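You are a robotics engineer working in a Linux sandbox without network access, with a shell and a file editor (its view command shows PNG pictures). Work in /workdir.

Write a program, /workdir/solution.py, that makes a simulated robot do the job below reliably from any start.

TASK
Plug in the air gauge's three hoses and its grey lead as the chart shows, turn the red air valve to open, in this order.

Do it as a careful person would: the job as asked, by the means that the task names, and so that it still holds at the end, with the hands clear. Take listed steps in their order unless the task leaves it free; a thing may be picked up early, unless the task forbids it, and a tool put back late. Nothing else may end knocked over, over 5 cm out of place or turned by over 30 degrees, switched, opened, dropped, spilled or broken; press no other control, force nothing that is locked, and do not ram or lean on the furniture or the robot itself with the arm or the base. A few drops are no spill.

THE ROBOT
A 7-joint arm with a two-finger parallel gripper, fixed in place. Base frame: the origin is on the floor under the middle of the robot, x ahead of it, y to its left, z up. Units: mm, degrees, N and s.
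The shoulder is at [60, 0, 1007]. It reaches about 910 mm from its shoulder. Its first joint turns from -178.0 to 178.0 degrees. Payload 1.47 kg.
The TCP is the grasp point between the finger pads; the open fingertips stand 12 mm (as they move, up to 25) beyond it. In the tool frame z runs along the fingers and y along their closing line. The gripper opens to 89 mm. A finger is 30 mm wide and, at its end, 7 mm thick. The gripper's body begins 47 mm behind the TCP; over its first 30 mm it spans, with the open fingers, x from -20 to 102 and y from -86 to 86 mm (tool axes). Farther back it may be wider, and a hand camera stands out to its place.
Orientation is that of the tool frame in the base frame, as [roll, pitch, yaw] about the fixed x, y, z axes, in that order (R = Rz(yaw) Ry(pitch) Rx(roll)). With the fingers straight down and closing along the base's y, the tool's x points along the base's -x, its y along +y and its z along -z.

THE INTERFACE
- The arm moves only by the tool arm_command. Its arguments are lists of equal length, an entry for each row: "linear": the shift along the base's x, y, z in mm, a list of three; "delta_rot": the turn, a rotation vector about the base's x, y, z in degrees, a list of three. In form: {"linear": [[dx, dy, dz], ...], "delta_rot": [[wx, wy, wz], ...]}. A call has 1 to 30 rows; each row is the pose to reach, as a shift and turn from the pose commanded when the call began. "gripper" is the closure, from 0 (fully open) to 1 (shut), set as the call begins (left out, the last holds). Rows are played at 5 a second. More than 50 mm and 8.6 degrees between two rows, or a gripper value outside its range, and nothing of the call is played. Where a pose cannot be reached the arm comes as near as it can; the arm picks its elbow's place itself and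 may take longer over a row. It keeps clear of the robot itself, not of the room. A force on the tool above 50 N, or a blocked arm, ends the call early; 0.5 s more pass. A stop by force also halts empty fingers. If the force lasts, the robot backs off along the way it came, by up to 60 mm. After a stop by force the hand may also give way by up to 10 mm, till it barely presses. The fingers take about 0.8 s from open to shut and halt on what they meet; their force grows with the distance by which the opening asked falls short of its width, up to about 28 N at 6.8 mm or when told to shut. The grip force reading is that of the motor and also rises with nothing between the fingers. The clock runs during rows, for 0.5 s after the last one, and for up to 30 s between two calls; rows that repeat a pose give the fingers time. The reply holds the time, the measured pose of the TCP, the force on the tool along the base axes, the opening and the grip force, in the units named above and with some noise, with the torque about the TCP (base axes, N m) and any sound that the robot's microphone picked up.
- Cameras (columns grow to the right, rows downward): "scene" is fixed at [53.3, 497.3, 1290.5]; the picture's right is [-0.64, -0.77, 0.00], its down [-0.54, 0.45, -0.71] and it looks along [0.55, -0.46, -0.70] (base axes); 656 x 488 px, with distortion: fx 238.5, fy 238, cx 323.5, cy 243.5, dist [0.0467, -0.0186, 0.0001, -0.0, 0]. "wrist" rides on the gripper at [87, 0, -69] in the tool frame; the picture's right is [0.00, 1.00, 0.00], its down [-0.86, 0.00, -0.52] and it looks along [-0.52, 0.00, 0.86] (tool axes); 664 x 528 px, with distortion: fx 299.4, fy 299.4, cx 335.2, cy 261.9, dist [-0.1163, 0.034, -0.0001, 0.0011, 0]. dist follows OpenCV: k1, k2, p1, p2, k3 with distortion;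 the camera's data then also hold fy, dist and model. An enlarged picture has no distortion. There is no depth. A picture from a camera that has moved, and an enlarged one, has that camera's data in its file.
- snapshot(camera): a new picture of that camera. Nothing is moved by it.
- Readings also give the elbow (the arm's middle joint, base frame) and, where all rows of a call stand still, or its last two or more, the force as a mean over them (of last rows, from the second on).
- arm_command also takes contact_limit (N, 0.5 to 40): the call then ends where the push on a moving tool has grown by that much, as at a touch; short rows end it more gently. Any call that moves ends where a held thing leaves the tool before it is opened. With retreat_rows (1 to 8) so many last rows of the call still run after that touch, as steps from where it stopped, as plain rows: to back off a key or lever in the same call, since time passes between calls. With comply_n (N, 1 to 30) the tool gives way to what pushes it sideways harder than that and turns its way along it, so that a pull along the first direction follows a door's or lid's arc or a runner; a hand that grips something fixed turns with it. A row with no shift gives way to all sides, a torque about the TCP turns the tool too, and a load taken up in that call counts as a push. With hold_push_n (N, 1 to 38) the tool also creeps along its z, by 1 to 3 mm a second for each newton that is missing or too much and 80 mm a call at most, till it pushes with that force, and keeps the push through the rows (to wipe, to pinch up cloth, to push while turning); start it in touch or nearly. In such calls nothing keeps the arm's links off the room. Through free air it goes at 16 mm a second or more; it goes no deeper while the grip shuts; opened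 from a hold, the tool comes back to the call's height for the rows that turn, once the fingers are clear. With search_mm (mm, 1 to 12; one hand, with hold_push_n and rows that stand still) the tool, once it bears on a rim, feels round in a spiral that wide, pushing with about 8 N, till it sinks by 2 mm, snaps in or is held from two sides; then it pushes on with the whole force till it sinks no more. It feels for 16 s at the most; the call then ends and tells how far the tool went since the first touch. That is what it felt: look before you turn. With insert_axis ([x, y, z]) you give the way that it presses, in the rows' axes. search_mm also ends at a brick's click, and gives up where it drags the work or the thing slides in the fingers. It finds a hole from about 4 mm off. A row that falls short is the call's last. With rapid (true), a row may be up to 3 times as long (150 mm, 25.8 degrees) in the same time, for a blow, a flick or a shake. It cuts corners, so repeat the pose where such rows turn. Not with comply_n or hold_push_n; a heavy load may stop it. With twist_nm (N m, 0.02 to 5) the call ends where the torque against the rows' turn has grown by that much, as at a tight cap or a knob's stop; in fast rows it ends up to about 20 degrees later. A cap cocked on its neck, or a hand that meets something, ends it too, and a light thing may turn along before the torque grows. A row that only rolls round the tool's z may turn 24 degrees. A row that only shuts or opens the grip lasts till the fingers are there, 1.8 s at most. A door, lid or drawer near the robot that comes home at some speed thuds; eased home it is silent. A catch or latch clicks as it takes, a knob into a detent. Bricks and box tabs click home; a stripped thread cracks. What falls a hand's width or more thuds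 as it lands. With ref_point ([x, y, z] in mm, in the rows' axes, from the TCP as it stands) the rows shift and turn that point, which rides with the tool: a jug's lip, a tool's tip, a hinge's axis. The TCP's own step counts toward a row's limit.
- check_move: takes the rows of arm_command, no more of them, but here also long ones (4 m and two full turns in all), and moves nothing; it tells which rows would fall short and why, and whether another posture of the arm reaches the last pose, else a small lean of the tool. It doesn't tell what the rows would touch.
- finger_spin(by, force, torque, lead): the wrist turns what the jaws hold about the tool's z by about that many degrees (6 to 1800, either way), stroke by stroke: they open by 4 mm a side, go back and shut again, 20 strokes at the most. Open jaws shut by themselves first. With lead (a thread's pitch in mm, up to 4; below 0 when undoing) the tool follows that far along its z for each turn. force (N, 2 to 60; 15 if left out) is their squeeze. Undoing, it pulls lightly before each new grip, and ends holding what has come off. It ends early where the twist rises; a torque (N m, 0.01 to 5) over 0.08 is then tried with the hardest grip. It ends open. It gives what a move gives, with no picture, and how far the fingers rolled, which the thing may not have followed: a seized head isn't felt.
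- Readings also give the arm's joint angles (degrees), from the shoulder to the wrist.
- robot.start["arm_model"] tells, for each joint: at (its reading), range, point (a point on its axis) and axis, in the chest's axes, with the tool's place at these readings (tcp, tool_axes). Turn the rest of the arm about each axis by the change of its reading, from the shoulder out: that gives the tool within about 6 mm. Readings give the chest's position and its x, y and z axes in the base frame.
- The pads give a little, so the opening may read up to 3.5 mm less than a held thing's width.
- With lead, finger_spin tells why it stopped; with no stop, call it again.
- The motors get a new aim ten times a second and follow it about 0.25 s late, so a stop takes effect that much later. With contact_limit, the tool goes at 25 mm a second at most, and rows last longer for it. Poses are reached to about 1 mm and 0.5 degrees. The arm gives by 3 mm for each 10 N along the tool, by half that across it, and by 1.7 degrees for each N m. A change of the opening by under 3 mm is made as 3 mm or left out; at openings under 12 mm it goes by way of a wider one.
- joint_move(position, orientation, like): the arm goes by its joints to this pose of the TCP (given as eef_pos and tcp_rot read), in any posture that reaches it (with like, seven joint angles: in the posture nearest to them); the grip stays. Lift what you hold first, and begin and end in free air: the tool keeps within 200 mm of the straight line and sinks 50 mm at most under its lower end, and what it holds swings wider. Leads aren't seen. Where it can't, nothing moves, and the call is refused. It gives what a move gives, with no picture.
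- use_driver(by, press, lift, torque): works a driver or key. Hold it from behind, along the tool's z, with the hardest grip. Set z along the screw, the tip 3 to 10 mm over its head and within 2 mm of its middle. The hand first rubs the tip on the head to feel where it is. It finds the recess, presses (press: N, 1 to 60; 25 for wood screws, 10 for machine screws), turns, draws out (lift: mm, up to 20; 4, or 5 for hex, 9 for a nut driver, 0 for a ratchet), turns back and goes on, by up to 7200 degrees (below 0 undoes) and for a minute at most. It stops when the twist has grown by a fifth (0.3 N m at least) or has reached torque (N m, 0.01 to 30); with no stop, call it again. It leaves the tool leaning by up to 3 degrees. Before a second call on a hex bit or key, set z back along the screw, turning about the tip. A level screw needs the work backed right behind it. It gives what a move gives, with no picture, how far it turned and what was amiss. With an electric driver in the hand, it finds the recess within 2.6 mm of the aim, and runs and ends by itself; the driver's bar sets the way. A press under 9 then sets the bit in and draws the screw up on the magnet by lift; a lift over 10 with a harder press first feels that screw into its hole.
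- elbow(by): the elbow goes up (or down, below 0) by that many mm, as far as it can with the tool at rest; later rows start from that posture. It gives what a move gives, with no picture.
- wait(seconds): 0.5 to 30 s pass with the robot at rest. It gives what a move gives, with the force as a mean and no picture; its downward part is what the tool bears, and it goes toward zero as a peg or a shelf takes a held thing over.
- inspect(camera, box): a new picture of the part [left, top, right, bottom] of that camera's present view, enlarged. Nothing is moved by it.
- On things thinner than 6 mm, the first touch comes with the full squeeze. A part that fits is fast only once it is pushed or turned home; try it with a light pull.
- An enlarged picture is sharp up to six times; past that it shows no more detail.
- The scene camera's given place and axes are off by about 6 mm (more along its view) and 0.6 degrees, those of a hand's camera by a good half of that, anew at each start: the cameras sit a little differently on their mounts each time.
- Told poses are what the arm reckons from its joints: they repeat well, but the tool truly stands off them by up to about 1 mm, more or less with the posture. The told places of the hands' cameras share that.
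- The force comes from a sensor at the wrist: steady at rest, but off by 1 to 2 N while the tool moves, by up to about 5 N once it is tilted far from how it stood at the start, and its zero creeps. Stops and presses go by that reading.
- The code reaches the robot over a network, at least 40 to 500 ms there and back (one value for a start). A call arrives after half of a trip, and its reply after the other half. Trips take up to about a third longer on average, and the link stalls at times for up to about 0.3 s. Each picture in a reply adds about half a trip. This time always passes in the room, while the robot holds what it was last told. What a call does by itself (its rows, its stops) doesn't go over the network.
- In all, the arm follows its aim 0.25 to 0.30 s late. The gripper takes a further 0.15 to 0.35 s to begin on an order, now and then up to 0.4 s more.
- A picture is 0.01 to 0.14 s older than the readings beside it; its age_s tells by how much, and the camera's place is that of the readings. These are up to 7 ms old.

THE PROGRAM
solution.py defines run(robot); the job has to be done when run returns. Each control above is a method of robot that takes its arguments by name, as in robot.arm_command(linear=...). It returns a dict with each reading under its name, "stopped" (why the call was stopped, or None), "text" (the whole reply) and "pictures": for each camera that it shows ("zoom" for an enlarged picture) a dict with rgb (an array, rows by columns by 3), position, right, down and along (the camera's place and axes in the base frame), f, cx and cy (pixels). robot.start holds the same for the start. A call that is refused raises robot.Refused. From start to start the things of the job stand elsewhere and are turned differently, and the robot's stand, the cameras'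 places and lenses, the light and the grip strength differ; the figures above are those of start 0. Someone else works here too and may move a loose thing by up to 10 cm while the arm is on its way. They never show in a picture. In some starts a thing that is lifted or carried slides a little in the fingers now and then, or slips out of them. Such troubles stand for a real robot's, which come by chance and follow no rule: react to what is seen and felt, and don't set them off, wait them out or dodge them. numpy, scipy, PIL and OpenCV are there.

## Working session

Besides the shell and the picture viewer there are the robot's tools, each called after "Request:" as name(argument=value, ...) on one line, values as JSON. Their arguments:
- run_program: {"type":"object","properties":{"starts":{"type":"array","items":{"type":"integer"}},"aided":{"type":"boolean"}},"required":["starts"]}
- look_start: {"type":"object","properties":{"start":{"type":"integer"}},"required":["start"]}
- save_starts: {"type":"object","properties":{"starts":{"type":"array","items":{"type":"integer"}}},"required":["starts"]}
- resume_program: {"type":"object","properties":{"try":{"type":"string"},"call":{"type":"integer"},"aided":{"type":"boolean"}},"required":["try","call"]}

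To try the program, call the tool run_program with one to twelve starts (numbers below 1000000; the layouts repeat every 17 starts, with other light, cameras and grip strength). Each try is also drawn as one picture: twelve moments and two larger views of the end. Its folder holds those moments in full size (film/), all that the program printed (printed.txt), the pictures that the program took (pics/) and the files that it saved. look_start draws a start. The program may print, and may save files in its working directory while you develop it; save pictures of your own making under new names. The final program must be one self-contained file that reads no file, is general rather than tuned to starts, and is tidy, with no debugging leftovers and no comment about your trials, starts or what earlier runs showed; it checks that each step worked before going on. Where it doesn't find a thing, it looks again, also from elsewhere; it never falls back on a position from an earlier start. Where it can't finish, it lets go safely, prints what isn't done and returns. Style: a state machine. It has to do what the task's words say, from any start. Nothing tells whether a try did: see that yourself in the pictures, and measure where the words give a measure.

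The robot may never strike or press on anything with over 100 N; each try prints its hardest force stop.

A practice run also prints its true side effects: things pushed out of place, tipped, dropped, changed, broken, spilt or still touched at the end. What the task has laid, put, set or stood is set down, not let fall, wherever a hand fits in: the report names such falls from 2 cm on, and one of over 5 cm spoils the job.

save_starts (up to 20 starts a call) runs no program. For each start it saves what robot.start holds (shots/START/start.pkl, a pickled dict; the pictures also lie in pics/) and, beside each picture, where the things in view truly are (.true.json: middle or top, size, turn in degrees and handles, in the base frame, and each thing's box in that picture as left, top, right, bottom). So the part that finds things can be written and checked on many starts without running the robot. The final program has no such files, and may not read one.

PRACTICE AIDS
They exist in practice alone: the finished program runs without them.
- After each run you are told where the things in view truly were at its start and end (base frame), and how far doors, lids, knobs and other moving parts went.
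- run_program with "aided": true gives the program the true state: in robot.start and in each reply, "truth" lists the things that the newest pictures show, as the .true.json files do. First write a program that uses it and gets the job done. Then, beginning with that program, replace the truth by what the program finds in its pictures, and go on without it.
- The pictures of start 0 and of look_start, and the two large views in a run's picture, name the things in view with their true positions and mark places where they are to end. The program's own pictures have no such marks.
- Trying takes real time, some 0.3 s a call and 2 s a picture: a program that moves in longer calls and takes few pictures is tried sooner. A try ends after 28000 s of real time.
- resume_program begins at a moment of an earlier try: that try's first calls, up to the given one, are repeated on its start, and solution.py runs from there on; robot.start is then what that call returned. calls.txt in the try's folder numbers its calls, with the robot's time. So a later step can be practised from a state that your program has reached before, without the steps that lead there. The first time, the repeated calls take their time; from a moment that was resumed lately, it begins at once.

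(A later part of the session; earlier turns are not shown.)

```bash
cd /workdir && cat dev/p7_job.py
```

```text
# ---------------------------------------------------------------- the job

SURVEY_POSES = [((40, -140, 215), (180, 22, -18)), ((140, -100, 215), (90, 24, 0)), ((120, -140, 215), (0, 20, 14)),
                ((480, -140, 215), (0, 22, 18)), ((500, -150, 215), (90, 42, 0)), ((330, -130, 215), (90, 34, 0)),
                ((330, -140, 215), (160, 15, -18))]
LOOK_POSES = [((x, -115, 340), (90, 16, 0)) for x in (-40, 270, 580)]
SPARE_LOOK_POSES = [((x, -60, 300), (90, 20, 0)) for x in (-170, 120, 420, 640)]
CARRY_HEIGHT = 55.0
LANE = -85.0            # y at which a carried plug clears those that are plugged in
PIN_LENGTH = PIN_TIP - BODY_FRONT
PAST_THE_RIM = 4.5      # depth from which a pin is surely in its hole
INWARD = vec(0, 1, 0)
SIDEWAYS = vec(1, 0, 1)
MOST_ROUNDS = 45
MOST_TROUBLES = 45


class Hold:
    """How a plug sits in the fingers: its middle in the tool's axes from the fingertips,
    and the tool's angles at which it is level and points at the devices."""

    def __init__(self, middle, angles):
        self.middle, self.angles = middle, angles

    def pose_for(self, place):
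        return place - attitude(*self.angles) @ self.middle, self.angles


class Job:
    """The state machine: each state is a method that returns the next one."""

    def __init__(self, robot):
        self.arm = Arm(robot)
        self.overviews = list(robot.start['pictures'].values())
        self.survey_pictures = []
        self.surveyed = self.touched = self.valve_open = False
        self.socket_error = np.zeros(3)     # where seated plugs were felt to be, from where the pictures put them
        self.bench = None
        self.gaps = {}                      # socket with a plug in it: how far that stands out from home
        self.loose = {}                     # empty socket: the plug that is meant for it
        self.setbacks = dict.fromkeys(SOCKETS, 0)
        self.bad_holds = []
        self.plug = self.socket = self.grasp = self.hold = self.lever = None
        self.rounds = self.troubles = self.misses = self.valve_turns = 0

    def run(self):
        state = self.find_bench
        while state:
            try:
                state = state()
            except (Trouble, self.arm.robot.Refused) as trouble:
                print(f'{state.__name__}: {trouble}')
                self.troubles += 1
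                state = self.recover if self.troubles < MOST_TROUBLES + 3 else self.report

    # ------------------------------------------------------------ getting the lie of things

    def find_bench(self):
        frame, quality = find_row(self.overviews)
        if quality < 0.65:
            return self.look_round
        self.arm.frame = frame
        return self.survey

    def look_round(self):
        """Take more pictures of the room, from near the robot."""
        arm = self.arm
        if len(self.overviews) > 2:
            return self.report
        for outward in (-50, 0, 50):
            arm.unfold(arm.shoulder + 340 * heading(outward), (outward, 25, 0))
            self.overviews += [arm.picture(), arm.picture('scene')]
        return self.find_bench

    def survey(self):
        """Measure the row of sockets, and the camera's mount with it, from several sides."""
        arm = self.arm
        if len(self.survey_pictures) >= 3 * len(SURVEY_POSES):
            return self.report
        arm.unfold(vec(200, -160, 220), (90, 10, 0))
        elsewhere = len(self.survey_pictures) * vec(2, -2, 1)
        for place, angles in SURVEY_POSES:
            arm.aim_camera(place + elsewhere, angles)
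            self.survey_pictures.append(arm.picture())
        frame, mount = arm.frame, arm.mount
        for slack in (30, 6):
            frame, mount, sightings = fit_bench(self.survey_pictures, frame, mount, slack)
        if sightings < 12:
            return self.survey
        arm.frame, arm.mount, self.surveyed = frame, mount, True
        return self.look

    def views_from(self, poses):
        arm, views = self.arm, []
        for place, angles in poses[::1 if arm.tip[0] < 270 else -1]:
            arm.aim_camera(vec(*place), angles)
            if arm.twisted():
                arm.unfold(arm.tip, arm.angles)
            views.append(arm.view())
        return views

    def take_stock(self, views):
        """Note what is in the sockets and what lies loose; true if every plug is accounted for."""
        fronts = BenchMap(views, (-60, -200), (610, 0), 1.0, level=SOCKET_HEIGHT)
        gaps = {socket: fronts.seat_gap(socket, colour) for colour, pair in WIRING.items() for socket in pair}
        self.gaps = {socket: gap for socket, gap in gaps.items() if gap is not None}
        self.bench = BenchMap(views, (-380, -300), (920, 110), 1.25, self.gaps)
        self.loose = {}
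        for colour, sockets in WIRING.items():
            empty = [socket for socket in sockets if socket not in self.gaps]
            plugs = [p for p in self.bench.plugs(colour) if len(p.cord) > 5][:len(empty)] if empty else []
            plugs.sort(key=lambda p: p.place[0])
            if len(plugs) < len(empty) and plugs and plugs[0].cord[-1, 0] < plugs[0].place[0]:
                empty = empty[1:]
            self.loose.update(zip(empty, plugs))
        return len(self.gaps) + len(self.loose) == len(SOCKETS)

    def look(self):
        self.rounds += 1
        self.socket = None
        views = self.views_from(LOOK_POSES)
        if not self.take_stock(views):
            self.take_stock(views + self.views_from(SPARE_LOOK_POSES))
        return self.choose if self.touched else self.touch_bench

    def touch_bench(self):
        """Feel for the bench top, which tells the height of the sockets better than pictures do."""
        arm, angles = self.arm, vec(90, 9, 0)
        tip = Planner(arm, self.bench, self.gaps).bare_spot() + corner_drop(attitude(*angles), 17) * UP
        arm.travel(tip + 24 * UP, angles, opening=17)
        met = arm.touch_down(tip, beyond=8)
        level = arm.tip[2] - corner_drop(arm.axes, 17)
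        if not met or abs(level) > 3.6 + self.troubles:
            raise Trouble('the bench top is not where the pictures put it')
        arm.frame, arm.mount, _ = fit_bench(self.survey_pictures, arm.frame, arm.mount, 6, arm.frame.origin[2] + level)
        self.touched = True
        return self.choose

    # ------------------------------------------------------------ deciding

    @staticmethod
    def partner(socket):
        return next(other for pair in WIRING.values() if socket in pair for other in pair if other != socket)

    def unfinished(self):
        return [socket for socket in SOCKETS if self.gaps.get(socket, PIN_LENGTH) > 3]

    def rank(self, socket, takeable):
        """Low for the plugs to see to first: those that the loops of others would come to cover."""
        plug, other = self.loose[socket], self.partner(socket)
        rank = min(-plug.place[1], 200) / 400 + 0.7 * self.setbacks[socket]
        rank += 0 if -60 < plug.place[0] < 520 else 1
        rank += 0.5 if other not in self.gaps and not socket.startswith('readout') else 0
        rank += 0.3 if not takeable and plug.place[1] < -60 else 0
        rank += 3 if plug.colour == 'grey' and other in self.gaps else 0
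        return rank

    def choose(self):
        if not self.unfinished():
            return self.report if self.valve_open else self.look_at_valve
        if self.rounds > MOST_ROUNDS or self.troubles > MOST_TROUBLES:
            return self.report
        self.misses = 0
        self.socket = next((socket for socket in self.unfinished() if socket in self.gaps), None)
        if self.socket:
            return self.take_in_socket
        planner = Planner(self.arm, self.bench, self.gaps)
        direct = {socket: planner.grasp_to_plug_in(plug) for socket, plug in self.loose.items()}
        queue = sorted(self.loose, key=lambda socket: self.rank(socket, direct[socket]))
        while queue:
            self.socket = queue.pop(0)
            self.plug, other = self.loose[self.socket], self.partner(self.socket)
            self.grasp = direct[self.socket]
            if self.grasp and all(np.linalg.norm(self.grasp.point - place) > 8 for place in self.bad_holds):
                return self.pick
            self.grasp = planner.grasp_to_shift(self.plug, self.bad_holds)
            if self.grasp:
                return self.shift
            queue.sort(key=lambda socket: socket != other)
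        self.bad_holds.clear()
        self.troubles += 5
        raise Trouble('no plug is to be had')

    # ------------------------------------------------------------ taking and moving plugs

    def look_closely(self):
        """A map of the planned hold's surroundings, from straight above it."""
        arm, grasp = self.arm, self.grasp
        angles = vec(grasp.angles[0], 12, grasp.angles[2] / 2)
        axes = attitude(*angles)
        camera = vec(*grasp.point[:2], 205)
        while clearance(camera + (FINGERTIP - CAMERA + hand_points(30)) @ axes.T).min() < 12:
            camera[2] += 10
        if not arm.aim_camera(camera, angles, grasp.opening):
            if np.linalg.norm(arm.tip - camera - axes @ (FINGERTIP - CAMERA)) > 60:
                self.spoil_hold('cannot get over the plug')
        return BenchMap([arm.view()], grasp.point[:2] - 110, grasp.point[:2] + 110, 0.7, self.gaps)

    def spoil_hold(self, reason):
        self.bad_holds.append(self.grasp.point)
        raise Trouble(reason)

    def close_on(self, grasp):
        """Come down on the bench round a plug or cord and shut the fingers."""
        arm, over = self.arm, grasp.tip + 24 * UP
        if not arm.follow([(grasp.tip + 60 * UP, grasp.angles), (over, grasp.angles)], opening=grasp.opening):
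            self.spoil_hold('stopped on the way down')
        arm.settle(over, grasp.angles, within=1.0)
        if np.linalg.norm(arm.tip - over) > 3 or np.abs(arm.angles - grasp.angles).max() > 3:
            self.spoil_hold('cannot reach the hold')
        arm.touch_down(grasp.tip)
        if arm.tip[2] - corner_drop(arm.axes, grasp.opening) > 7:
            self.spoil_hold('the fingers came down on something')
        arm.nudge(rest=4, opening=0)

    def holds_plug(self):
        return PLUG_WIDTHS[0] < self.arm.opening < PLUG_WIDTHS[1]

    def pick(self):
        arm = self.arm
        close = self.look_closely()
        found = [p for p in close.plugs(self.plug.colour) if np.linalg.norm(p.place - self.plug.place) < 30]
        if not found:
            raise Trouble(f'the {self.plug.colour} plug is no longer where it was')
        self.plug = found[0]
        self.grasp = (Planner(arm, close, self.gaps).grasp_to_plug_in(self.plug, tolerated=45)
                      or self.spoil_hold('no clear hold on the plug'))
        self.close_on(self.grasp)
        if not self.holds_plug():
            raise Trouble(f'the fingers shut to {arm.opening:.1f} mm')
        self.hold = Hold(arm.axes.T @ (self.plug.place - arm.tip) * (1, 0, 1), vec(90, arm.angles[1], 0))
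        return self.carry

    def lean_to_reach(self):
        """Roll the hold until the arm reaches the socket with it."""
        for roll in (0, -5, -10, -15, -20, -25):
            self.hold.angles[2] = roll
            tip, angles = self.hold.pose_for(seat(self.socket) + 6 * INWARD)
            if self.arm.spare_reach(tip, attitude(*angles)) > 22:
                break

    def carry(self):
        arm = self.arm
        self.lean_to_reach()
        tip, angles = self.hold.pose_for(vec(SOCKETS[self.socket], LANE, CARRY_HEIGHT))
        lifted = vec(*arm.tip[:2], tip[2])
        path = [(lifted, arm.angles), (vec(lifted[0], min(lifted[1], tip[1]), tip[2]), arm.angles), (tip, angles)]
        if not arm.follow(path, step=25):
            raise Trouble('stopped on the way to the socket')
        return self.take_aim

    def take_aim(self):
        """See how the plug sits in the fingers now."""
        arm, hold = self.arm, self.hold
        if not self.holds_plug():
            raise Trouble('the plug has left the fingers')
        fit = EdgeFit(arm.view_of_fingers(), arm.tip, arm.axes, self.plug.colour)
        pose, score = fit.best(hold.middle, hold.angles[1])
        if score < 0.4:
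            raise Trouble('cannot make out the plug in the fingers')
        self.hold = Hold(pose[:3], vec(90 - pose[4], pose[3] - 0.5, 0))
        self.lean_to_reach()
        tip, angles = self.hold.pose_for(seat(self.socket))
        hand = tip + hand_points(arm.opening) @ attitude(*angles).T
        if angles[1] > 27 or abs(pose[4]) > 8 or clearance(hand, self.gaps).min() < 0:
            raise Trouble('the plug sits badly in the fingers')
        return self.enter

    # ------------------------------------------------------------ plugging in

    def pose_at(self, depth):
        """The pose that has the held plug's pin so deep in the socket."""
        return self.hold.pose_for(seat(self.socket) + self.socket_error + (depth - PIN_LENGTH) * INWARD)

    def from_home(self):
        """Where the held plug is, from where it would be if it were home."""
        return self.arm.tip + self.arm.axes @ self.hold.middle - seat(self.socket) - self.socket_error

    def depth(self):
        return self.from_home()[1] + PIN_LENGTH

    def advance(self, by):
        """A step into the socket that gives way sideways and keeps the plug straight."""
        mouth = seat(self.socket) + self.socket_error + BODY_FRONT * INWARD
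        self.arm.steer(0.3 * self.arm.force * SIDEWAYS + by * INWARD, self.hold.angles, mouth)

    def ease(self):
        """Give way till the hand presses on nothing."""
        for _ in range(8):
            if np.linalg.norm(self.arm.force) < 2.5:
                break
            self.advance(np.clip(0.4 * self.arm.force[1], -3.5, 3.5))

    def enter(self):
        """Get the pin past the socket's rim, by feel if it does not go straight in."""
        arm = self.arm
        tip, angles = self.pose_at(-14)
        arm.follow([(vec(tip[0], arm.tip[1] + 15, tip[2] + 6), angles), (tip, angles)], step=15)
        arm.follow([self.pose_at(-9)])
        arm.follow([self.pose_at(-4.5)])
        arm.tare()
        arm.heard = ''
        arm.follow([self.pose_at(-3), self.pose_at(8)], step=1.5, contact_limit=7.0)
        arm.nudge()
        for _ in range(4):
            if self.depth() > PAST_THE_RIM or -arm.force[1] > 8:
                break
            self.advance(2.0)
        if self.depth() < PAST_THE_RIM:
            self.ease()
            arm.nudge(rest=3, hold_push_n=10, search_mm=6, insert_axis=(arm.frame.axes @ INWARD).tolist())
            for _ in range(2):
                self.advance(0)
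        return self.push_home if self.depth() > PAST_THE_RIM and self.holds_plug() else self.draw_back

    def draw_back(self):
        """Back away from the socket for another try."""
        self.misses += 1
        if self.misses > 2:
            raise Trouble('the pin does not go into the socket')
        self.leave_socket()
        return self.take_aim

    def leave_socket(self):
        arm = self.arm
        clear = arm.tip - (self.depth() + 10) * INWARD
        arm.follow([(clear, arm.angles)], step=5)
        arm.follow([self.hold.pose_for(vec(SOCKETS[self.socket], LANE, CARRY_HEIGHT))], step=20)

    def push_home(self):
        arm = self.arm
        for _ in range(18):
            if 'snap' in arm.heard or -arm.force[1] > 27 or self.depth() > PIN_LENGTH + 2:
                break
            self.advance(2.5 if -arm.force[1] < 10 else 1.8)
        self.ease()
        if 'snap' in arm.heard or self.depth() > PIN_LENGTH - 2:
            return self.tug
        self.setbacks[self.socket] += 1
        return self.let_go if self.depth() > 6 or not self.grasp else self.draw_back

    def tug(self):
        """Try the plug with a light pull."""
        arm, error = self.arm, self.from_home()
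        start = self.depth()
        for _ in range(8):
            self.advance(-0.9)
            if arm.force[1] > 4 or start - self.depth() > 3:
                break
        if start - self.depth() > 3 and self.misses < 2:
            self.misses += 1
            arm.heard = ''
            return self.push_home
        if self.grasp and 'snap' in arm.heard:
            self.socket_error += 0.5 * np.clip(error, -3, 3)
        self.ease()
        return self.let_go

    def take_in_socket(self):
        """Take a fresh, straight hold on a plug that is only part of the way in."""
        arm = self.arm
        self.grasp, self.hold = None, Hold(vec(8, 0, -3.5), vec(90, 9, 0))
        self.lean_to_reach()
        tip, angles = self.pose_at(PIN_LENGTH - self.gaps[self.socket])
        arm.travel(tip + 30 * UP, angles, opening=28)
        arm.settle(tip + 30 * UP, angles, within=1.0)
        if arm.touch_down(tip, beyond=0):
            raise Trouble('the fingers came down on something')
        arm.settle(tip, angles)
        arm.tare()
        arm.nudge(rest=4, opening=0)
        if not self.holds_plug():
            raise Trouble(f'the fingers shut to {arm.opening:.1f} mm')
        arm.heard = ''
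        return self.push_home

    # ------------------------------------------------------------ putting things down

    def better_place(self):
        """Shift and turn from the present grasp to where its plug is easy to take."""
        other = self.partner(self.socket)
        anchor = seat(other) + BOOT_BACK * INWARD if other in self.gaps else None
        return Planner(self.arm, self.bench, self.gaps).shift_for(self.grasp, anchor)

    def shift(self):
        """Move a plug that cannot be taken as it lies."""
        arm, grasp = self.arm, self.grasp
        move, turning = self.better_place()
        close = self.look_closely()
        paint, along = close.paints[self.plug.colour], heading(grasp.angles[0])
        across = np.arange(-9, 9.1, 0.5)[:, None] * heading(grasp.angles[0] + 90)
        profile = sum(close.read(paint, grasp.point + across + ahead * along) for ahead in (-8, 0, 8))
        if profile.max() < 1:
            self.spoil_hold(f'the {self.plug.colour} cord is no longer where it was')
        if grasp.arc:
            grasp.tip = grasp.tip + profile @ across / profile.sum()
        self.close_on(grasp)
        if arm.opening < 2:
            self.spoil_hold('the fingers shut on nothing')
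        start, angles = arm.tip + 14 * UP, vec(arm.angles[0] + turning, *arm.angles[1:])
        arm.follow([(start, arm.angles), (start + move, angles)], step=18)
        arm.touch_down(start + move - 12 * UP, beyond=0)
        return self.let_go

    def put_down(self):
        """Lay the held plug on a free part of the bench, near where it came from."""
        arm = self.arm
        if abs(self.from_home()[0]) < 10 and self.depth() > -20:
            self.leave_socket()
        move, turning = self.better_place()
        angles = vec(self.grasp.angles[0] + turning, np.clip(self.hold.angles[1], 5, 15), 0)
        tip = vec(*(self.grasp.point + move)[:2], corner_drop(attitude(*angles), arm.opening))
        self.hold = None
        arm.follow([(vec(*tip[:2], CARRY_HEIGHT), angles), (tip + 24 * UP, angles)], step=22)
        arm.touch_down(tip)
        return self.let_go

    def let_go(self):
        arm = self.arm
        self.hold = None
        if arm.shut:
            arm.nudge(rest=3, opening=max(arm.opening + 12, 18))
        if arm.tip[2] < TRAVEL_HEIGHT + 20:
            clear = arm.tip - 20 * arm.axes[:, 2]
            arm.follow([(clear, arm.angles), (vec(*clear[:2], TRAVEL_HEIGHT + 40), arm.angles)])
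        return self.look

    def recover(self):
        if not self.surveyed:
            return self.find_bench
        if self.socket:
            self.setbacks[self.socket] += 1
        return self.put_down if self.hold and self.grasp and self.arm.opening > 2 else self.let_go

    # ------------------------------------------------------------ the valve

    def look_at_valve(self):
        arm = self.arm
        for place in ((0, 85, 270), (-40, 60, 250)):
            arm.travel(vec(*arm.tip[:2], max(arm.tip[2], 150)), arm.angles)
            arm.aim_camera(vec(*place), (90, 25, 0), 40)
            self.lever = find_lever(arm.view())
            if self.lever is not None:
                break
        else:
            raise Trouble('the valve does not show')
        self.valve_open = abs(self.lever - VALVE_OPEN) < 5
        if self.valve_open:
            return self.look
        self.valve_turns += 1
        return self.turn_valve if self.valve_turns < 5 else self.report

    def turn_valve(self):
        arm, tip = self.arm, VALVE - 8 * UP
        start, end = vec(self.lever, 15, 0), vec(VALVE_OPEN + 2, 15, 0)
        arm.follow([(tip + 50 * UP, start), (tip + 24 * UP, start)], opening=40)
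        if arm.touch_down(tip, beyond=0):
            raise Trouble('the fingers came down on the valve')
        arm.nudge(rest=5, opening=0)
        if arm.opening < 6:
            raise Trouble('the fingers missed the lever')
        arm.follow([(arm.tip, start + (end - start) * k / 20) for k in range(1, 21)], twist_nm=0.8)
        arm.nudge(rest=4, opening=40)
        arm.follow([(arm.tip + 60 * UP, arm.angles)])
        return self.look_at_valve

    # ------------------------------------------------------------ the end

    def report(self):
        for socket in self.unfinished():
            print(f'not done: no plug is home in {socket}')
        print('all is plugged in and the air is on' if self.valve_open and not self.unfinished()
              else 'not done: the air valve is not open' if not self.valve_open else 'the air is on')


def run(robot):
    Job(robot).run()
```

```bash
cd /workdir && cat dev/p6_plan.py dev/p5_arm.py
```

```text
# ---------------------------------------------------------------- planning grasps

def hand_points(opening):
    """Points on the hand's outside, in the tool's axes from between the fingertips."""
    parts = [grid(np.linspace(-16, 16, 5), (side * (opening / 2 + out),), (-height,))
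             for side in (1, -1) for height, out in ((0, 7), (12, 14), (27, 14), (42, 14))]
    parts += [grid((-8, 0, 8), (side * (opening / 2 + out),), (-height,))
              for side in (1, -1) for height, out in ((45, 21), (52, 29), (58, 36), (63, 44), (68, 52), (78, 52))]
    parts.append(grid(np.linspace(-22, 28, 5), np.linspace(-53, 53, 9), (-72, -100)))
    parts += [grid((x,), (-13, 0, 13), (-height,)) for x, height in ((96, 92), (108, 112), (75, 105), (50, 125))]
    parts.append(grid((-58, -40), (-18, 0, 18), (-105,)))
    return np.vstack(parts)


def clearance(points, plugged=()):
    """Distance of each point from the devices and the plugs that stand out of them."""
    boxes = np.vstack([BOXES] + [(SOCKETS[s] - 9, SOCKETS[s] + 9, -40, 0, SOCKET_HEIGHT + 9) for s in plugged])
    x, y, z = np.moveaxis(np.asarray(points, float)[..., None], -2, 0)
    gaps = np.stack([np.maximum(boxes[:, 0] - x, x - boxes[:, 1]),
                     np.maximum(boxes[:, 2] - y, y - boxes[:, 3]), z - boxes[:, 4]])
    return (np.linalg.norm(np.maximum(gaps, 0), axis=0) + np.minimum(gaps.max(0), 0)).min(-1)


def corner_drop(axes, opening):
    """How far the fingers' lowest corner lies under the point between their tips."""
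    return 15 * abs(axes[2, 0]) + (opening / 2 + 7) * abs(axes[2, 1])


class Grasp:
    """A hold on a plug, or on its cord so far (arc) behind its boot, from the bench."""

    def __init__(self, plug, arc, point, angles, opening, clutter, cost):
        self.plug, self.arc, self.point, self.angles = plug, arc, point, angles
        self.opening, self.clutter, self.cost = opening, clutter, cost
        self.axes = attitude(*angles)
        down = self.axes[:, 2]
        self.tip = point + down * (corner_drop(self.axes, opening) - point[2]) / down[2]


class Planner:
    """Chooses grasps and moves from a map of the bench top."""

    def __init__(self, arm, bench, plugged):
        self.arm, self.bench, self.plugged = arm, bench, plugged
        self.anything = np.max(list(bench.paints.values()), 0)
        self.others = {colour: np.max([bench.paints[c] for c in WIRING if c != colour], 0) for colour in WIRING}

    def clutter(self, colour, point, yaw, thickness, opening, aside=0.0):
        """Area in mm2 of whatever else lies under the fingers or between them."""
        along, across = grid(np.arange(-17, 18, 2), np.arange(-opening / 2 - 8, opening / 2 + 8.1, 1) + aside).T
        points = point + along[:, None] * heading(yaw) + across[:, None] * heading(yaw + 90)
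        beside = np.abs(across) > thickness / 2 + 2.5
        weight = np.where(np.abs(across - aside) > opening / 2 - 1, 1.0, 0.5)
        found = np.where(beside, self.bench.read(self.anything, points), self.bench.read(self.others[colour], points))
        return 2 * float((ramp(found, 0.3, 0.7) * weight).sum())

    def fits(self, grasp):
        outward = bearing(grasp.tip - self.arm.shoulder)
        return (abs(grasp.angles[0] - outward) < 152 and self.arm.spare_reach(grasp.tip, grasp.axes) > 10
                and clearance(grasp.tip + hand_points(grasp.opening) @ grasp.axes.T, self.plugged).min() > 3)

    def first_fitting(self, grasps):
        return next((g for g in sorted(grasps, key=lambda g: g.cost) if self.fits(g)), None)

    def body_grasps(self, plug, offsets, flips, pitches, rolls):
        for offset, opening, aside in itertools.product(offsets, (28, 23), (0, -3, 3)):
            if abs(aside) > opening / 2 - 10:
                continue
            clutter = self.clutter(plug.colour, plug.at(offset), plug.yaw, 17, opening, aside)
            point = plug.at(offset) + aside * heading(plug.yaw + 90)
            for flip, pitch, roll in itertools.product(flips, pitches, rolls):
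                cost = (clutter / 10 + (28 - opening) / 10 + abs(aside) / 6 + abs(offset + 7) / 10
                        + abs(pitch - 9) / 6 + (roll / 9) ** 2)
                angles = vec(self.arm.unwind(plug.yaw + flip, point), pitch, roll)
                yield Grasp(plug, 0, point, angles, opening, clutter, cost)

    def cord_grasps(self, plug, longest):
        for k in range(4, min(len(plug.cord) - 4, round(longest / CORD_STEP)), 2):
            point, yaw = plug.cord[k], bearing(plug.cord[k - 2] - plug.cord[k + 2])
            clutter = self.clutter(plug.colour, point, yaw, 7, 18)
            for flip, pitch, roll in itertools.product((0, 180), (0, 8), (0, -5, 5, -9, 9)):
                cost = 1 + clutter / 10 + k * CORD_STEP / 70 + pitch / 8 + (roll / 6) ** 2
                angles = vec(self.arm.unwind(yaw + flip, point), pitch, roll)
                yield Grasp(plug, k * CORD_STEP, point, angles, 18, clutter, cost)

    def grasp_to_plug_in(self, plug, tolerated=25):
        """A hold with the pin towards the camera and the fingers clear of the body's front."""
        grasps = self.body_grasps(plug, (-7, -10), (0,), (9, 14), (0, -5, 5, -9, 9, -13, 13))
        return self.first_fitting(g for g in grasps if g.clutter < tolerated)

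    def grasp_to_shift(self, plug, avoid=(), longest=260):
        """Any hold by which a plug can be moved, away from the places where one has failed."""
        grasps = itertools.chain(self.body_grasps(plug, (-7, 3, 12), (0, 180), (0, 9, 18), (0, -9, 9, -16, 16)),
                                 self.cord_grasps(plug, longest))
        return self.first_fitting(g for g in grasps if g.clutter < 150
                                  and all(np.linalg.norm(g.point - place) > 14 for place in avoid))

    def bare_spot(self):
        """A place on the bench top, in front of the devices, that is far from every cord."""
        room = ndimage.distance_transform_edt((self.anything < 0.4) & self.bench.shown) * self.bench.cell
        spots = grid(np.arange(0, 450, 10), np.arange(-200, -79, 10), (0,))
        return spots[np.argmax(np.minimum(self.bench.read(room, spots), 60) - np.abs(spots[:, 0] - 250) / 20)]

    def shift_for(self, grasp, anchor):
        """Shift and turn of the hand that leave the plug where it is easy to take.
        The anchor is where the cord's other end is plugged in, or None."""
        plug, arm = grasp.plug, self.arm
        steps = np.arange(-260, 261, 20)
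        moves = grid(steps, steps[5:-5], (0, -20, 20, -40, 40, -70, 70))
        shifts, turns = np.c_[moves[:, :2], np.zeros(len(moves))], moves[:, 2]

        def ways(degrees):
            return np.c_[np.cos(np.radians(degrees)), np.sin(np.radians(degrees)), np.zeros(len(degrees))]

        hands, lever = grasp.point + shifts, plug.place - grasp.point
        length, pointing = np.linalg.norm(lever[:2]), bearing(lever) if grasp.arc else plug.yaw
        stiff = float(np.interp(grasp.arc, (50, 110, 260), (1, 0.85, 0.45)))
        rigid = hands + length * ways(pointing + turns)
        trailing = plug.place - hands
        trailing = hands + trailing * length / np.maximum(np.linalg.norm(trailing, axis=1), 1)[:, None]
        places, yaws = stiff * rigid + (1 - stiff) * trailing, plug.yaw + stiff * turns
        tails = hands - 90 * ways(pointing + turns)

        def over(x, limit, scale):
            return np.maximum(x - limit, 0) / scale

        crowd = blur(self.others[plug.colour], 9 / self.bench.cell)
        outward = np.degrees(np.arctan2(*(places - arm.shoulder).T[1::-1]))
        cost = np.linalg.norm(shifts, axis=1) / 150 + np.abs(turns) / 70
        cost += sum(self.bench.read(crowd, places + along * ways(yaws)) for along in (-25, -7, 12)) * 8
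        cost += over(-clearance(places, self.plugged), -95, 8) + over(places[:, 1], -60, 40)
        cost += over(np.linalg.norm((places - arm.shoulder)[:, :2], axis=1), arm.stretch + 30, 8)
        cost += over(-np.linalg.norm((places - arm.shoulder)[:, :2], axis=1), -290, 10)
        cost += over(np.abs(wrap(yaws - outward)), 130, 5)
        cost += over(np.abs(grasp.angles[0] + turns - np.degrees(np.arctan2(*(hands - arm.shoulder).T[1::-1]))), 150, 1)
        for points, margin in ((places, 45), (hands, 35), (tails, 10)):
            cost += over(self.bench.edge + margin - points[:, 1], 0, 4)
        cost += over(-clearance(hands, self.plugged), -min(75, clearance(grasp.point, self.plugged)), 1)
        cost += over(-clearance(tails, ()), -15, 10)
        cost += over(np.linalg.norm((hands - arm.shoulder)[:, :2], axis=1), arm.stretch + 60, 1)
        cost += over(-np.linalg.norm(places - plug.place, axis=1), -35, 3)
        if anchor is not None:
            cost += over(np.linalg.norm(hands - anchor, axis=1), max(
                CORD_LENGTH - grasp.arc - 40, np.linalg.norm(grasp.point - anchor)), 2)
        best = np.argmin(cost)
        return shifts[best], turns[best]

# ---------------------------------------------------------------- the arm

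FINGERTIP = vec(0, 0, 25)       # tool frame, with the fingers nearly shut
CAMERA = vec(87, 0, -69)
FULL_OPENING = 89.0
TRAVEL_HEIGHT = 110.0


class Trouble(Exception):
    """A step did not do what it should."""


class Arm:
    """The robot, spoken to in the bench frame.  A pose is the place of the point
    between the fingertips with the yaw, pitch and roll of attitude()."""

    def __init__(self, robot):
        self.robot, self.reading, self.heard = robot, robot.start, ''
        self.frame, self.mount = Frame(), np.zeros(6)
        self.rest_force, self.shut = np.zeros(3), False
        model = robot.start['arm_model']
        _, shoulder, _, elbow, _, wrist, flange = np.array(model['point'])
        self.shoulder_in_base = np.array(robot.start['chest position']) + shoulder @ robot.start['chest axes']
        self.stretch = np.linalg.norm(elbow - shoulder) + np.linalg.norm(wrist - elbow)
        self.hand_length = abs((model['tcp'] - wrist) @ model['axis'][6]) + FINGERTIP[2]
        self.wrist_offset = np.linalg.norm(np.cross(flange - wrist, model['axis'][6]))

    @property
    def shoulder(self):
        return self.frame.from_base(self.shoulder_in_base)

    @property
    def axes(self):
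        return self.frame.axes.T @ Rotation.from_euler('xyz', self.reading['tcp_rot'], degrees=True).as_matrix()

    @property
    def tip(self):
        return self.frame.from_base(self.reading['eef_pos']) + self.axes @ FINGERTIP

    @property
    def angles(self):
        yaw, roll, pitch = Rotation.from_matrix(self.axes @ np.diag([1, -1, -1])).as_euler('ZXY', degrees=True)
        return vec(self.unwind(yaw, self.tip), -pitch, roll)

    @property
    def opening(self):
        return self.reading['width']

    @property
    def force(self):
        """The force on the hand, over that at the last tare."""
        return self.frame.axes.T @ self.reading.get('mean force', self.reading['wrist_force']) - self.rest_force

    def spare_reach(self, tip, axes):
        """By how much the arm could still stretch at this pose."""
        span = tip - self.hand_length * axes[:, 2] - self.shoulder
        along = span @ axes[:, 2]
        return self.stretch - math.hypot(along, np.linalg.norm(span - along * axes[:, 2]) - self.wrist_offset)

    def unwind(self, yaw, place):
        """The same yaw, counted as the wrist's last joint has to reach it there."""
        outward = bearing(place - self.shoulder)
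        return outward + wrap(yaw - outward)

    def note(self, reply):
        self.reading = reply
        self.heard += ' '.join(line for line in reply['text'].splitlines() if 'heard' in line)
        return reply

    def rows(self, poses):
        tcp, axes = self.tip - self.axes @ FINGERTIP, self.axes
        turned = [(tip, attitude(*angles)) for tip, angles in poses]
        return {'linear': [(self.frame.axes @ (tip - to @ FINGERTIP - tcp)).tolist() for tip, to in turned],
                'delta_rot': [(self.frame.axes @ to_rotvec(to @ axes.T)).tolist() for _, to in turned]}

    def command(self, rows, opening=None, **options):
        if opening is not None:
            self.shut = opening == 0
            options['gripper'] = float(np.clip(1 - opening / FULL_OPENING, 0, 1))
        return self.note(self.robot.arm_command(**rows, **options))

    def follow(self, poses, step=42.0, opening=None, **options):
        """Pass through the poses in straight lines; true unless something stopped the arm."""
        path, (tip, angles) = [], (self.tip, self.angles)
        for to_tip, to_angles in poses:
            to_tip, to_angles = np.array(to_tip, float), np.array(to_angles, float)
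            count = math.ceil(max(np.linalg.norm(to_tip - tip) / step, np.linalg.norm(to_angles - angles) / 7, 1))
            path += [(tip + (to_tip - tip) * k / count, angles + (to_angles - angles) * k / count)
                     for k in range(1, count + 1)]
            tip, angles = to_tip, to_angles
        path.append(path[-1])
        while path:
            count = 1
            while count < min(len(path), 30) and np.linalg.norm(path[count][1] - self.angles) < 150:
                count += 1
            part, path = path[:count], path[count:]
            if self.command(self.rows(part), opening, **options)['stopped']:
                return False
            if path and np.linalg.norm(self.tip - part[-1][0]) > 6:
                return False
        return True

    def travel(self, tip, angles, opening=None, height=TRAVEL_HEIGHT):
        """Go to a pose over everything that is in front of the devices."""
        tip = np.array(tip, float)
        angles = vec(self.unwind(angles[0], tip), *angles[1:])
        poses = []
        if self.tip[2] < height - 5:
            poses.append((vec(*self.tip[:2], height), self.angles))
        if tip[2] < height:
            poses.append((vec(*tip[:2], height), angles))
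        return self.follow(poses + [(tip, angles)], opening=opening) and np.linalg.norm(self.tip - tip) < 6

    def slide(self, shifts, opening=None, **options):
        """Move the arm's aim through these shifts from where it is now."""
        linear = (np.array(shifts, float) @ self.frame.axes.T).tolist()
        return self.command({'linear': linear, 'delta_rot': [[0, 0, 0]] * len(linear)}, opening, **options)

    def nudge(self, shift=(0, 0, 0), rest=2, opening=None, **options):
        return self.slide([shift] * (1 + rest), opening, **options)

    def steer(self, shift, angles, about):
        """Shift the arm's aim, and turn it about a point by most of what the tool lacks of these angles."""
        lack = np.clip(0.7 * to_rotvec(attitude(*angles) @ self.axes.T), -2, 2)
        linear, turning, lever = (self.frame.axes @ v for v in (shift, lack, about - self.tip + self.axes @ FINGERTIP))
        self.command({'linear': [linear.tolist()] * 3, 'delta_rot': [turning.tolist()] * 3}, ref_point=lever.tolist())

    def touch_down(self, tip, beyond=5.0):
        """Sink on this place till the hand meets something."""
        self.tare()
        aside, height = (tip - self.tip) * (1, 1, 0), self.tip[2] - tip[2]
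        depths = *np.arange(4, height - 7, 4), *np.arange(max(height - 6.5, 1), height + beyond, 1.5)
        return bool(self.slide([aside - depth * UP for depth in depths], contact_limit=3.0)['stopped'])

    def tare(self):
        if 'mean force' not in self.reading:
            self.nudge()
        self.rest_force = self.rest_force + self.force

    def settle(self, tip, angles, within=0.5):
        for _ in range(3):
            if np.linalg.norm(self.tip - tip) < within and np.abs(self.angles - angles).max() < 0.7:
                break
            self.follow([(tip, angles)])

    def twisted(self):
        joints = self.reading['joint angles']
        return abs(joints[2]) > 70 or abs(joints[4]) > 90 or joints[5] < 0

    def unfold(self, tip, angles):
        """Go to a pose by the joints, ending with the elbow up and the wrist unwound."""
        axes = attitude(*angles)
        place = self.frame.to_base(tip - axes @ FINGERTIP)
        outward = bearing(place - self.shoulder_in_base)
        self.note(self.robot.joint_move(
            position=place.tolist(),
            orientation=Rotation.from_matrix(self.frame.axes @ axes).as_euler('xyz', degrees=True).tolist(),
            like=[outward, 0, 0, 100, 0, 90, wrap(outward - self.frame.yaw - angles[0])]))

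    def picture(self, camera='wrist'):
        return dict(self.robot.snapshot(camera=camera)['pictures'][camera], opening=self.opening)

    def view(self, picture=None):
        return View(picture or self.picture(), self.frame, self.mount)

    def view_of_fingers(self):
        """An enlarged view of what is between the fingertips."""
        column, row = View(self.robot.start['pictures']['wrist']).centre
        box = [round(edge) for edge in (column - 100, row - 45, column + 100, row + 140)]
        return self.view(self.robot.inspect(camera='wrist', box=box)['pictures']['zoom'])

    def aim_camera(self, place, angles, opening=FULL_OPENING):
        return self.travel(place + attitude(*angles) @ (FINGERTIP - CAMERA), angles, opening)
```

```bash
cd /workdir && cat dev/p1_geom.py dev/p2_bench.py dev/p4_plugs.py
```

```text
"""Connect the air gauge as its chart shows, then open the air valve.

Lengths are in mm and angles in degrees.  The bench frame has its origin on the
bench top under the supply's socket, x to the right along the row of devices,
y from their fronts backwards and z up.
"""
import itertools
import math

import cv2
import numpy as np
from scipy import ndimage
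from scipy.optimize import least_squares, minimize
from scipy.spatial.transform import Rotation

UP = np.array([0.0, 0.0, 1.0])


# ---------------------------------------------------------------- geometry

def vec(*values):
    return np.array(values, float)


def turn(axis, degrees):
    return Rotation.from_euler(axis, degrees, degrees=True).as_matrix()


def from_rotvec(degrees):
    return Rotation.from_rotvec(degrees, degrees=True).as_matrix()


def to_rotvec(matrix):
    return Rotation.from_matrix(matrix).as_rotvec(degrees=True)


def heading(degrees):
    return vec(math.cos(math.radians(degrees)), math.sin(math.radians(degrees)), 0)


def bearing(v):
    return math.degrees(math.atan2(v[1], v[0]))


def wrap(degrees):
    return (degrees + 180.0) % 360.0 - 180.0


def attitude(yaw, pitch=0.0, roll=0.0):
    """Tool axes with the camera's side towards yaw.  Pitch points the fingers that
    way; roll, about the level line along yaw, points them to its left."""
    return turn('z', yaw) @ turn('x', roll) @ turn('y', -pitch) @ np.diag([1.0, -1.0, -1.0])


def grid(*axes):
    return np.stack(np.meshgrid(*axes, indexing='ij'), -1).reshape(-1, len(axes)).astype(float)


class Frame:
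    """An upright frame placed in the robot's base frame."""

    def __init__(self, origin=(0, 0, 0), yaw=0.0):
        self.origin, self.yaw, self.axes = np.array(origin, float), yaw, turn('z', yaw)

    def to_base(self, p):
        return np.asarray(p, float) @ self.axes.T + self.origin

    def from_base(self, p):
        return (np.asarray(p, float) - self.origin) @ self.axes


class View:
    """A picture with its camera, placed in a frame and corrected for its mount."""

    def __init__(self, picture, frame=None, mount=None):
        frame = frame or Frame()
        mount = np.zeros(6) if mount is None else mount
        self.picture, self.rgb = picture, picture['rgb']
        axes = np.array([picture['right'], picture['down'], picture['along']], float).T
        self.place = frame.from_base(np.asarray(picture['position']) + axes @ mount[:3])
        self.axes = frame.axes.T @ axes @ from_rotvec(mount[3:])
        self.focal = vec(picture['f'], picture.get('fy', picture['f']))
        self.centre = vec(picture['cx'], picture['cy'])
        self.dist = np.array(picture.get('dist', np.zeros(5)), float)

    def project(self, points):
        """Pixels of points; far outside the picture for those that it cannot show."""
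        c = (np.asarray(points, float) - self.place) @ self.axes
        depth = np.maximum(c[..., 2], 1e-3)
        x, y = c[..., 0] / depth, c[..., 1] / depth
        hidden = x * x + y * y > 3.5
        x, y = np.where(hidden, 0, x), np.where(hidden, 0, y)
        k1, k2, p1, p2, k3 = self.dist
        r2 = x * x + y * y
        radial = 1 + r2 * (k1 + r2 * (k2 + r2 * k3))
        pixels = np.stack([x * radial + 2 * p1 * x * y + p2 * (r2 + 2 * x * x),
                           y * radial + p1 * (r2 + 2 * y * y) + 2 * p2 * x * y], -1)
        return np.where(hidden[..., None], -1e4, pixels * self.focal + self.centre)

    def rays(self, pixels):
        matrix = np.array([[self.focal[0], 0, self.centre[0]],
                           [0, self.focal[1], self.centre[1]], [0, 0, 1]])
        flat = cv2.undistortPointsIter(np.array(pixels, float).reshape(-1, 1, 2), matrix, self.dist,
                                       None, None, (3, 30, 1e-8)).reshape(-1, 2)
        return np.c_[flat, np.ones(len(flat))] @ self.axes.T

    def on_plane(self, pixels, axis, level):
        rays = self.rays(pixels)
        return self.place + rays * ((level - self.place[axis]) / rays[:, axis])[:, None]

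    def shows(self, points, border=0):
        u, v = np.moveaxis(self.project(points), -1, 0)
        rows, columns = self.rgb.shape[:2]
        return (u >= border) & (v >= border) & (u <= columns - 1 - border) & (v <= rows - 1 - border)

    def sample(self, image, points):
        """The image's values at a rows x columns array of points; 0 outside."""
        pixels = self.project(points).astype(np.float32)
        return cv2.remap(image, pixels[..., 0], pixels[..., 1], cv2.INTER_LINEAR)

    def outline(self, points):
        """Mask of the convex body with these corners."""
        mask = np.zeros(self.rgb.shape[:2], np.uint8)
        pixels = self.project(points)
        pixels = pixels[pixels[:, 0] > -9e3]
        if len(pixels) > 2:
            cv2.fillConvexPoly(mask, cv2.convexHull(np.round(pixels * 8).astype(np.int32)), 1, shift=3)
        return mask > 0


def sheet(origin, across, down, columns, rows):
    """A rows x columns array of points on a plane."""
    return (np.asarray(origin, float) + np.arange(columns)[None, :, None] * np.asarray(across, float)
            + np.arange(rows)[:, None, None] * np.asarray(down, float))


def ramp(x, low, high):
    return np.clip((x - low) / (high - low), 0, 1).astype(np.float32)


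def blur(image, sigma):
    return cv2.GaussianBlur(np.asarray(image, np.float32), (0, 0), sigma)


# ---------------------------------------------------------------- the gauge's make

SOCKETS = {'supply OUT': 0.0, 'ring gauge IN': 100.0, 'readout AIR': 192.5, 'readout A': 247.5,
           'readout KEY': 302.5, 'readout B': 357.5, 'bore gauge IN': 450.0, 'palm button IN': 550.0}
WIRING = {                  # the chart: each cord's two sockets, from left to right
    'blue': ('supply OUT', 'readout AIR'), 'red': ('ring gauge IN', 'readout A'),
    'yellow': ('readout B', 'bore gauge IN'), 'grey': ('readout KEY', 'palm button IN')}
SOCKET_HEIGHT = 40.0
VALVE = vec(0, 98, 89)
VALVE_OPEN = 135.0          # bearing of the lever when it points to OPEN
BOXES = np.array([          # x from, x to, y from, y to, top
    [-38, 38, 0, 131, 73], [-26, 26, 72, 124, 92], [59, 141, 0, 81, 73], [62, 138, 4, 80, 95],
    [162, 389, 0, 133, 73], [178, 367, 66, 150, 125], [178, 367, 80, 160, 190],
    [409, 491, 0, 81, 73], [438, 462, 29, 53, 126], [514, 586, 0, 71, 73], [522, 578, 8, 64, 92]], float)
MARKS = {                   # points on the devices' tops, by their colour
    'blue': [(-22, 14, 72), (22, 14, 72), (0, 36, 72), (-27, 120, 72), (28, 88, 72)],
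    'red': [(0, 98, 88)],
    'dark': [(100, 42, 90), (419, 10, 72), (481, 10, 72), (419, 70, 72), (481, 70, 72)],
    'pale': [(180, 20, 72), (230, 35, 72), (275, 20, 72), (320, 35, 72), (370, 20, 72)],
    'green': [(550, 36, 90), (538, 36, 88), (562, 36, 88), (550, 24, 88), (550, 48, 88)],
    'yellow': [(521, 6, 70), (579, 6, 70), (521, 64, 70), (579, 64, 70)]}


# ---------------------------------------------------------------- finding the row

def paint_maps(rgb):
    """How well each pixel fits each of the devices' paints, from 0 to 1."""
    image = blur(rgb, 0.7) + 6
    red, green, blue = np.moveaxis(np.log(image), -1, 0)
    light = image.mean(2) / np.percentile(image.mean(2), 70)
    plain = 1 - ramp(np.log(image.max(2) / image.min(2)), 0.25, 0.45)
    return {'blue': ramp(blue - red, 0.3, 0.6) * ramp(blue - green, 0.1, 0.25),
            'red': ramp(red - green, 0.45, 0.75),
            'green': ramp(green - red, 0.2, 0.45) * ramp(green - blue, 0.1, 0.3),
            'yellow': ramp(green - blue, 0.5, 0.85) * (1 - ramp(red - green, 0.35, 0.55)),
            'dark': (1 - ramp(light, 0.5, 0.75)) * plain,
            'pale': ramp(light, 0.55, 0.8) * plain}


def find_row(pictures):
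    """The bench frame that puts the devices' paints where the pictures show them,
    and how well it does so, from 0 to 1."""
    views = [View(picture) for picture in pictures]
    paints = [paint_maps(view.rgb) for view in views]
    cell, reach = 10.0, 150

    def overhead(level):
        plane = sheet((-reach * cell, -reach * cell, level), (cell, 0, 0), (0, cell, 0), 2 * reach, 2 * reach)
        return {name: blur(np.max([view.sample(maps[name], plane) for view, maps in zip(views, paints)], 0), 1.0)
                for name in MARKS}

    guesses = []
    for top in range(660, 841, 40):
        maps = overhead(top + 78)
        for yaw in range(0, 360, 3):
            score = 0
            for name, marks in MARKS.items():
                shifts = np.round(np.array(marks) @ turn('z', yaw).T / cell).astype(int) + reach // 2
                score = score + sum(maps[name][j:j + reach, i:i + reach] for i, j, _ in shifts) / len(marks)
            j, i = np.unravel_index(np.argmax(score), score.shape)
            guesses.append((score[j, i], ((i - reach // 2) * cell, (j - reach // 2) * cell, top, yaw)))

    def misfit(place, smooth):
        frame, total = Frame(place[:3], place[3]), 0.0
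        for name, marks in MARKS.items():
            points = frame.to_base(marks)[None]
            seen = np.array([view.sample(maps[name], points)[0] for view, maps in zip(views, smooth)])
            total += 0.7 * seen.max(0).mean() + 0.3 * seen.mean()
        return -total / len(MARKS)

    smooth = [{name: 0.5 * (blur(image, 1.0) + blur(image, 4.0)) for name, image in maps.items()} for maps in paints]
    fits = [minimize(misfit, guess, args=(smooth,), method='Nelder-Mead', options={
        'initial_simplex': np.vstack([guess, guess + np.diag([12, 12, 20, 2])]), 'xatol': 0.5, 'fatol': 1e-3})
        for _, guess in sorted(guesses, reverse=True)[:4]]
    best = min(fits, key=lambda fit: fit.fun).x
    return Frame(best[:3], wrap(best[3])), -misfit(best, paints)


def find_lever(view):
    """Bearing (0 to 180) of the valve's red lever; None if it does not show."""
    plane = sheet(VALVE - (40, 40, 0), (0.5, 0, 0), (0, 0.5, 0), 161, 161)
    red = view.sample(paint_maps(view.rgb)['red'], plane) > 0.5
    points = plane[ndimage.binary_fill_holes(ndimage.binary_closing(red, iterations=4))][:, :2]
    if len(points) < 1500:
        return None
    spreads, ways = np.linalg.eigh(np.cov(points.T))
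    return bearing(ways[:, 1]) % 180 if spreads[1] > 2 * spreads[0] else None

# ---------------------------------------------------------------- plugs and cords

PLUG_AXIS = 7.35        # height of a lying plug's axis
PLUG_WIDTHS = 13.0, 18.3    # as the gripper may read them
PIN_TIP, BODY_FRONT, BODY_BACK, BOOT_BACK = 26.0, 12.0, -16.0, -26.0    # from the plug's middle
CORD_LENGTH = 420.0
CORD_STEP = 6.0


class Plug:
    """A loose plug: its middle, the way that its pin points and the run of its cord."""

    def __init__(self, colour, place, yaw, score):
        self.colour, self.place, self.yaw, self.score = colour, vec(*place[:2], PLUG_AXIS), yaw, score
        self.cord = np.zeros((0, 3))

    def at(self, along):
        return self.place + along * heading(self.yaw)


def tint(view, points):
    """Logarithm of the colour at the points."""
    return np.log(view.sample(view.rgb.astype(np.float32), points) + 5)


def cord_paints(shade):
    """How well each cell fits each cord's colour and the plugs' black boots, given
    the logarithm of its colour over that of the bare bench."""
    red, green, blue = np.moveaxis(shade, -1, 0)
    cool, light = blue - red, shade.mean(-1)
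    paints = {'blue': ramp(cool, 0.35, 0.8),
              'red': ramp(red - green, 0.3, 0.75),
              'yellow': ramp(green - blue, 0.3, 0.8) * (1 - ramp(red - green, 0.35, 0.6)),
              'boot': ramp(-shade.max(-1), 0.55, 1.0)}
    near_blue = cv2.dilate(ramp(cool, 0.3, 0.45), np.ones((5, 5), np.uint8))
    paints['grey'] = ramp(cool, 0.04, 0.11) * (1 - near_blue) * (1 - paints['boot']) * (1 - ramp(light, 0.0, 0.15))
    return paints


def body_corners(place, yaw, back=BODY_BACK, front=BODY_FRONT, radius=8.5):
    ring = np.radians(np.arange(0, 360, 60))
    corners = [(along, radius * math.cos(a), radius * math.sin(a)) for along in (back, front) for a in ring]
    return place + np.array(corners) @ turn('z', yaw).T


def seat(socket):
    """Middle of a plug that is home in this socket."""
    return vec(SOCKETS[socket], -BODY_FRONT, SOCKET_HEIGHT)


class BenchMap:
    """What lies at one level over the bench top, pieced together from the nearest of some views."""

    def __init__(self, views, low, high, cell, plugged=(), level=PLUG_AXIS):
        self.low, self.cell = np.array(low, float), cell
        columns, rows = np.ceil((np.array(high) - self.low) / cell).astype(int)
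        plane = sheet((*low, level), (cell, 0, 0), (0, cell, 0), columns, rows)
        shade, nearest = np.zeros((rows, columns, 3), np.float32), np.full((rows, columns), np.inf)
        for view in views:
            free = unhidden(view)
            for x0, x1, y0, y1, top in BOXES:
                free[view.outline(grid((x0, x1), (y0, y1), (level, top)))] = 0
            for socket in plugged:
                free[view.outline(body_corners(seat(socket), 90, BOOT_BACK - 6, radius=12))] = 0
            shown = view.sample(free, plane) > 0
            distance = np.where(shown, np.linalg.norm(plane - view.place, axis=-1), np.inf)
            if shown.any():
                own = tint(view, plane)
                own -= np.median(own[distance <= np.percentile(distance[shown], 40)], axis=0)
                better = distance < nearest
                shade[better], nearest[better] = own[better], distance[better]
        self.shown = np.isfinite(nearest)
        bare = (np.abs(shade[..., 2] - shade[..., 0]) < 0.07) & (np.abs(shade.mean(2)) < 0.5) & self.shown
        beyond = np.flatnonzero((bare.sum(1) < 0.35 * self.shown.sum(1)) & (plane[:, 0, 1] < -180))
        self.edge = plane[beyond.max(), 0, 1] if len(beyond) else low[1]
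        coarse = np.clip(cv2.resize(shade, None, fx=cell / 3, fy=cell / 3, interpolation=cv2.INTER_AREA), -0.5, 0.3)
        ground = cv2.medianBlur(np.uint8((coarse - coarse.mean(2, keepdims=True)) * 200 + 128.5), 21)
        ground = cv2.resize((ground.astype(np.float32) - 128) / 200, (columns, rows))
        self.shade = blur((shade - ground) * self.shown[..., None], 0.6 / cell)
        self.paints = {name: paint * self.shown for name, paint in cord_paints(self.shade).items()}

    def read(self, image, points):
        cells = (np.asarray(points)[..., :2] - self.low) / self.cell
        return ndimage.map_coordinates(image, [cells[..., 1], cells[..., 0]], order=1)

    def likeness(self, colour, poses):
        """How much each of the poses (x, y, yaw) looks like a plug of this colour."""
        cos, sin = np.cos(np.radians(poses[:, 2:])), np.sin(np.radians(poses[:, 2:]))

        def mean(paint, along, across):
            a, b = grid(along, across).T
            points = np.stack([poses[:, :1] + a * cos - b * sin, poses[:, 1:2] + a * sin + b * cos], -1)
            return self.read(self.paints[paint], points).mean(1)

        body = np.linspace(-12, 10, 7)
        return (0.55 * mean(colour, body, (-7, -3.5, 0, 3.5, 7)) + 0.35 * mean('boot', (-23, -21, -19), (-2, 0, 2))
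                + 0.1 * mean(colour, (-34, -30), (-1, 1)) - 0.25 * mean(colour, body, (-10.5, 10.5))
                - 0.15 * mean(colour, (14.5, 18), (-7, 7)) - 0.1 * mean(colour, (-22, -19), (-8, 8)))

    def plugs(self, colour):
        """What looks like a plug of this colour, the likeliest first."""
        blobs = disc_mean(self.paints[colour], 0, 8 / self.cell)
        found = []
        for _ in range(5):
            row, column = np.unravel_index(np.argmax(blobs), blobs.shape)
            if blobs[row, column] < 0.4:
                break
            cv2.circle(blobs, (int(column), int(row)), round(20 / self.cell), 0, -1)
            pose = vec(*(self.low + self.cell * vec(column, row)), 0)
            for shifts, turns in ((np.arange(-12, 13, 3), np.arange(-180, 180, 12)),
                                  (np.arange(-3, 3.1, 1), np.arange(-12, 13, 3)),
                                  (np.arange(-1, 1.1, 0.33), np.arange(-4, 4.1, 1))):
                poses = pose + grid(shifts, shifts, turns)
                scores = self.likeness(colour, poses)
                pose = poses[scores > scores.max() - 0.004].mean(0) if len(turns) < 20 else poses[np.argmax(scores)]
            found.append(Plug(colour, pose[:2], wrap(pose[2]), scores.max()))
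        distinct = []
        for plug in sorted(found, key=lambda p: -p.score):
            if plug.score > 0.45 and all(np.linalg.norm(plug.place - p.place) > 14 for p in distinct):
                plug.cord = self.trace(plug)
                distinct.append(plug)
        return distinct

    def seat_gap(self, socket, colour):
        """How far a plug of this colour stands out from home in the socket; None if there is none."""
        poses = vec(*seat(socket)[:2], 90) + grid(np.arange(-3, 3.1, 1), np.arange(-13, 4.1, 0.5), (-4, 0, 4))
        scores = self.likeness(colour, poses)
        if scores.max() < 0.5:
            return None
        return seat(socket)[1] - poses[scores > scores.max() - 0.01, 1].mean()

    def trace(self, plug):
        """Points along a plug's cord, as far as it can be followed."""
        paint = blur(self.paints[plug.colour], 1.5 / self.cell)
        paths, ways, totals = plug.at(BOOT_BACK)[None, None, :2], vec(plug.yaw + 180), vec(0)
        best, best_total = paths[0], 0.0
        bends = vec(-24, -12, -5, 0, 5, 12, 24)
        for _ in range(round(CORD_LENGTH / CORD_STEP) - 1):
            new_ways = (ways[:, None] + bends).ravel()
            parents = np.repeat(np.arange(len(ways)), len(bends))
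            ends = paths[parents, -1] + CORD_STEP * np.c_[np.cos(np.radians(new_ways)), np.sin(np.radians(new_ways))]
            gains = self.read(paint, ends) - 0.3 - np.tile((bends / 40) ** 2, len(ways))
            order = np.argsort(-(totals[parents] + gains))
            _, first = np.unique(np.round(np.c_[ends / 1.5, new_ways / 10][order]), axis=0, return_index=True)
            keep = order[np.sort(first)[:80]]
            paths = np.concatenate([paths[parents[keep]], ends[keep, None]], 1)
            ways, totals = new_ways[keep], totals[parents[keep]] + gains[keep]
            if totals[0] > best_total:
                best, best_total = paths[0], totals[0]
            elif totals[0] < best_total - 3:
                break
        return np.c_[best, np.full(len(best), 2.5)]
```

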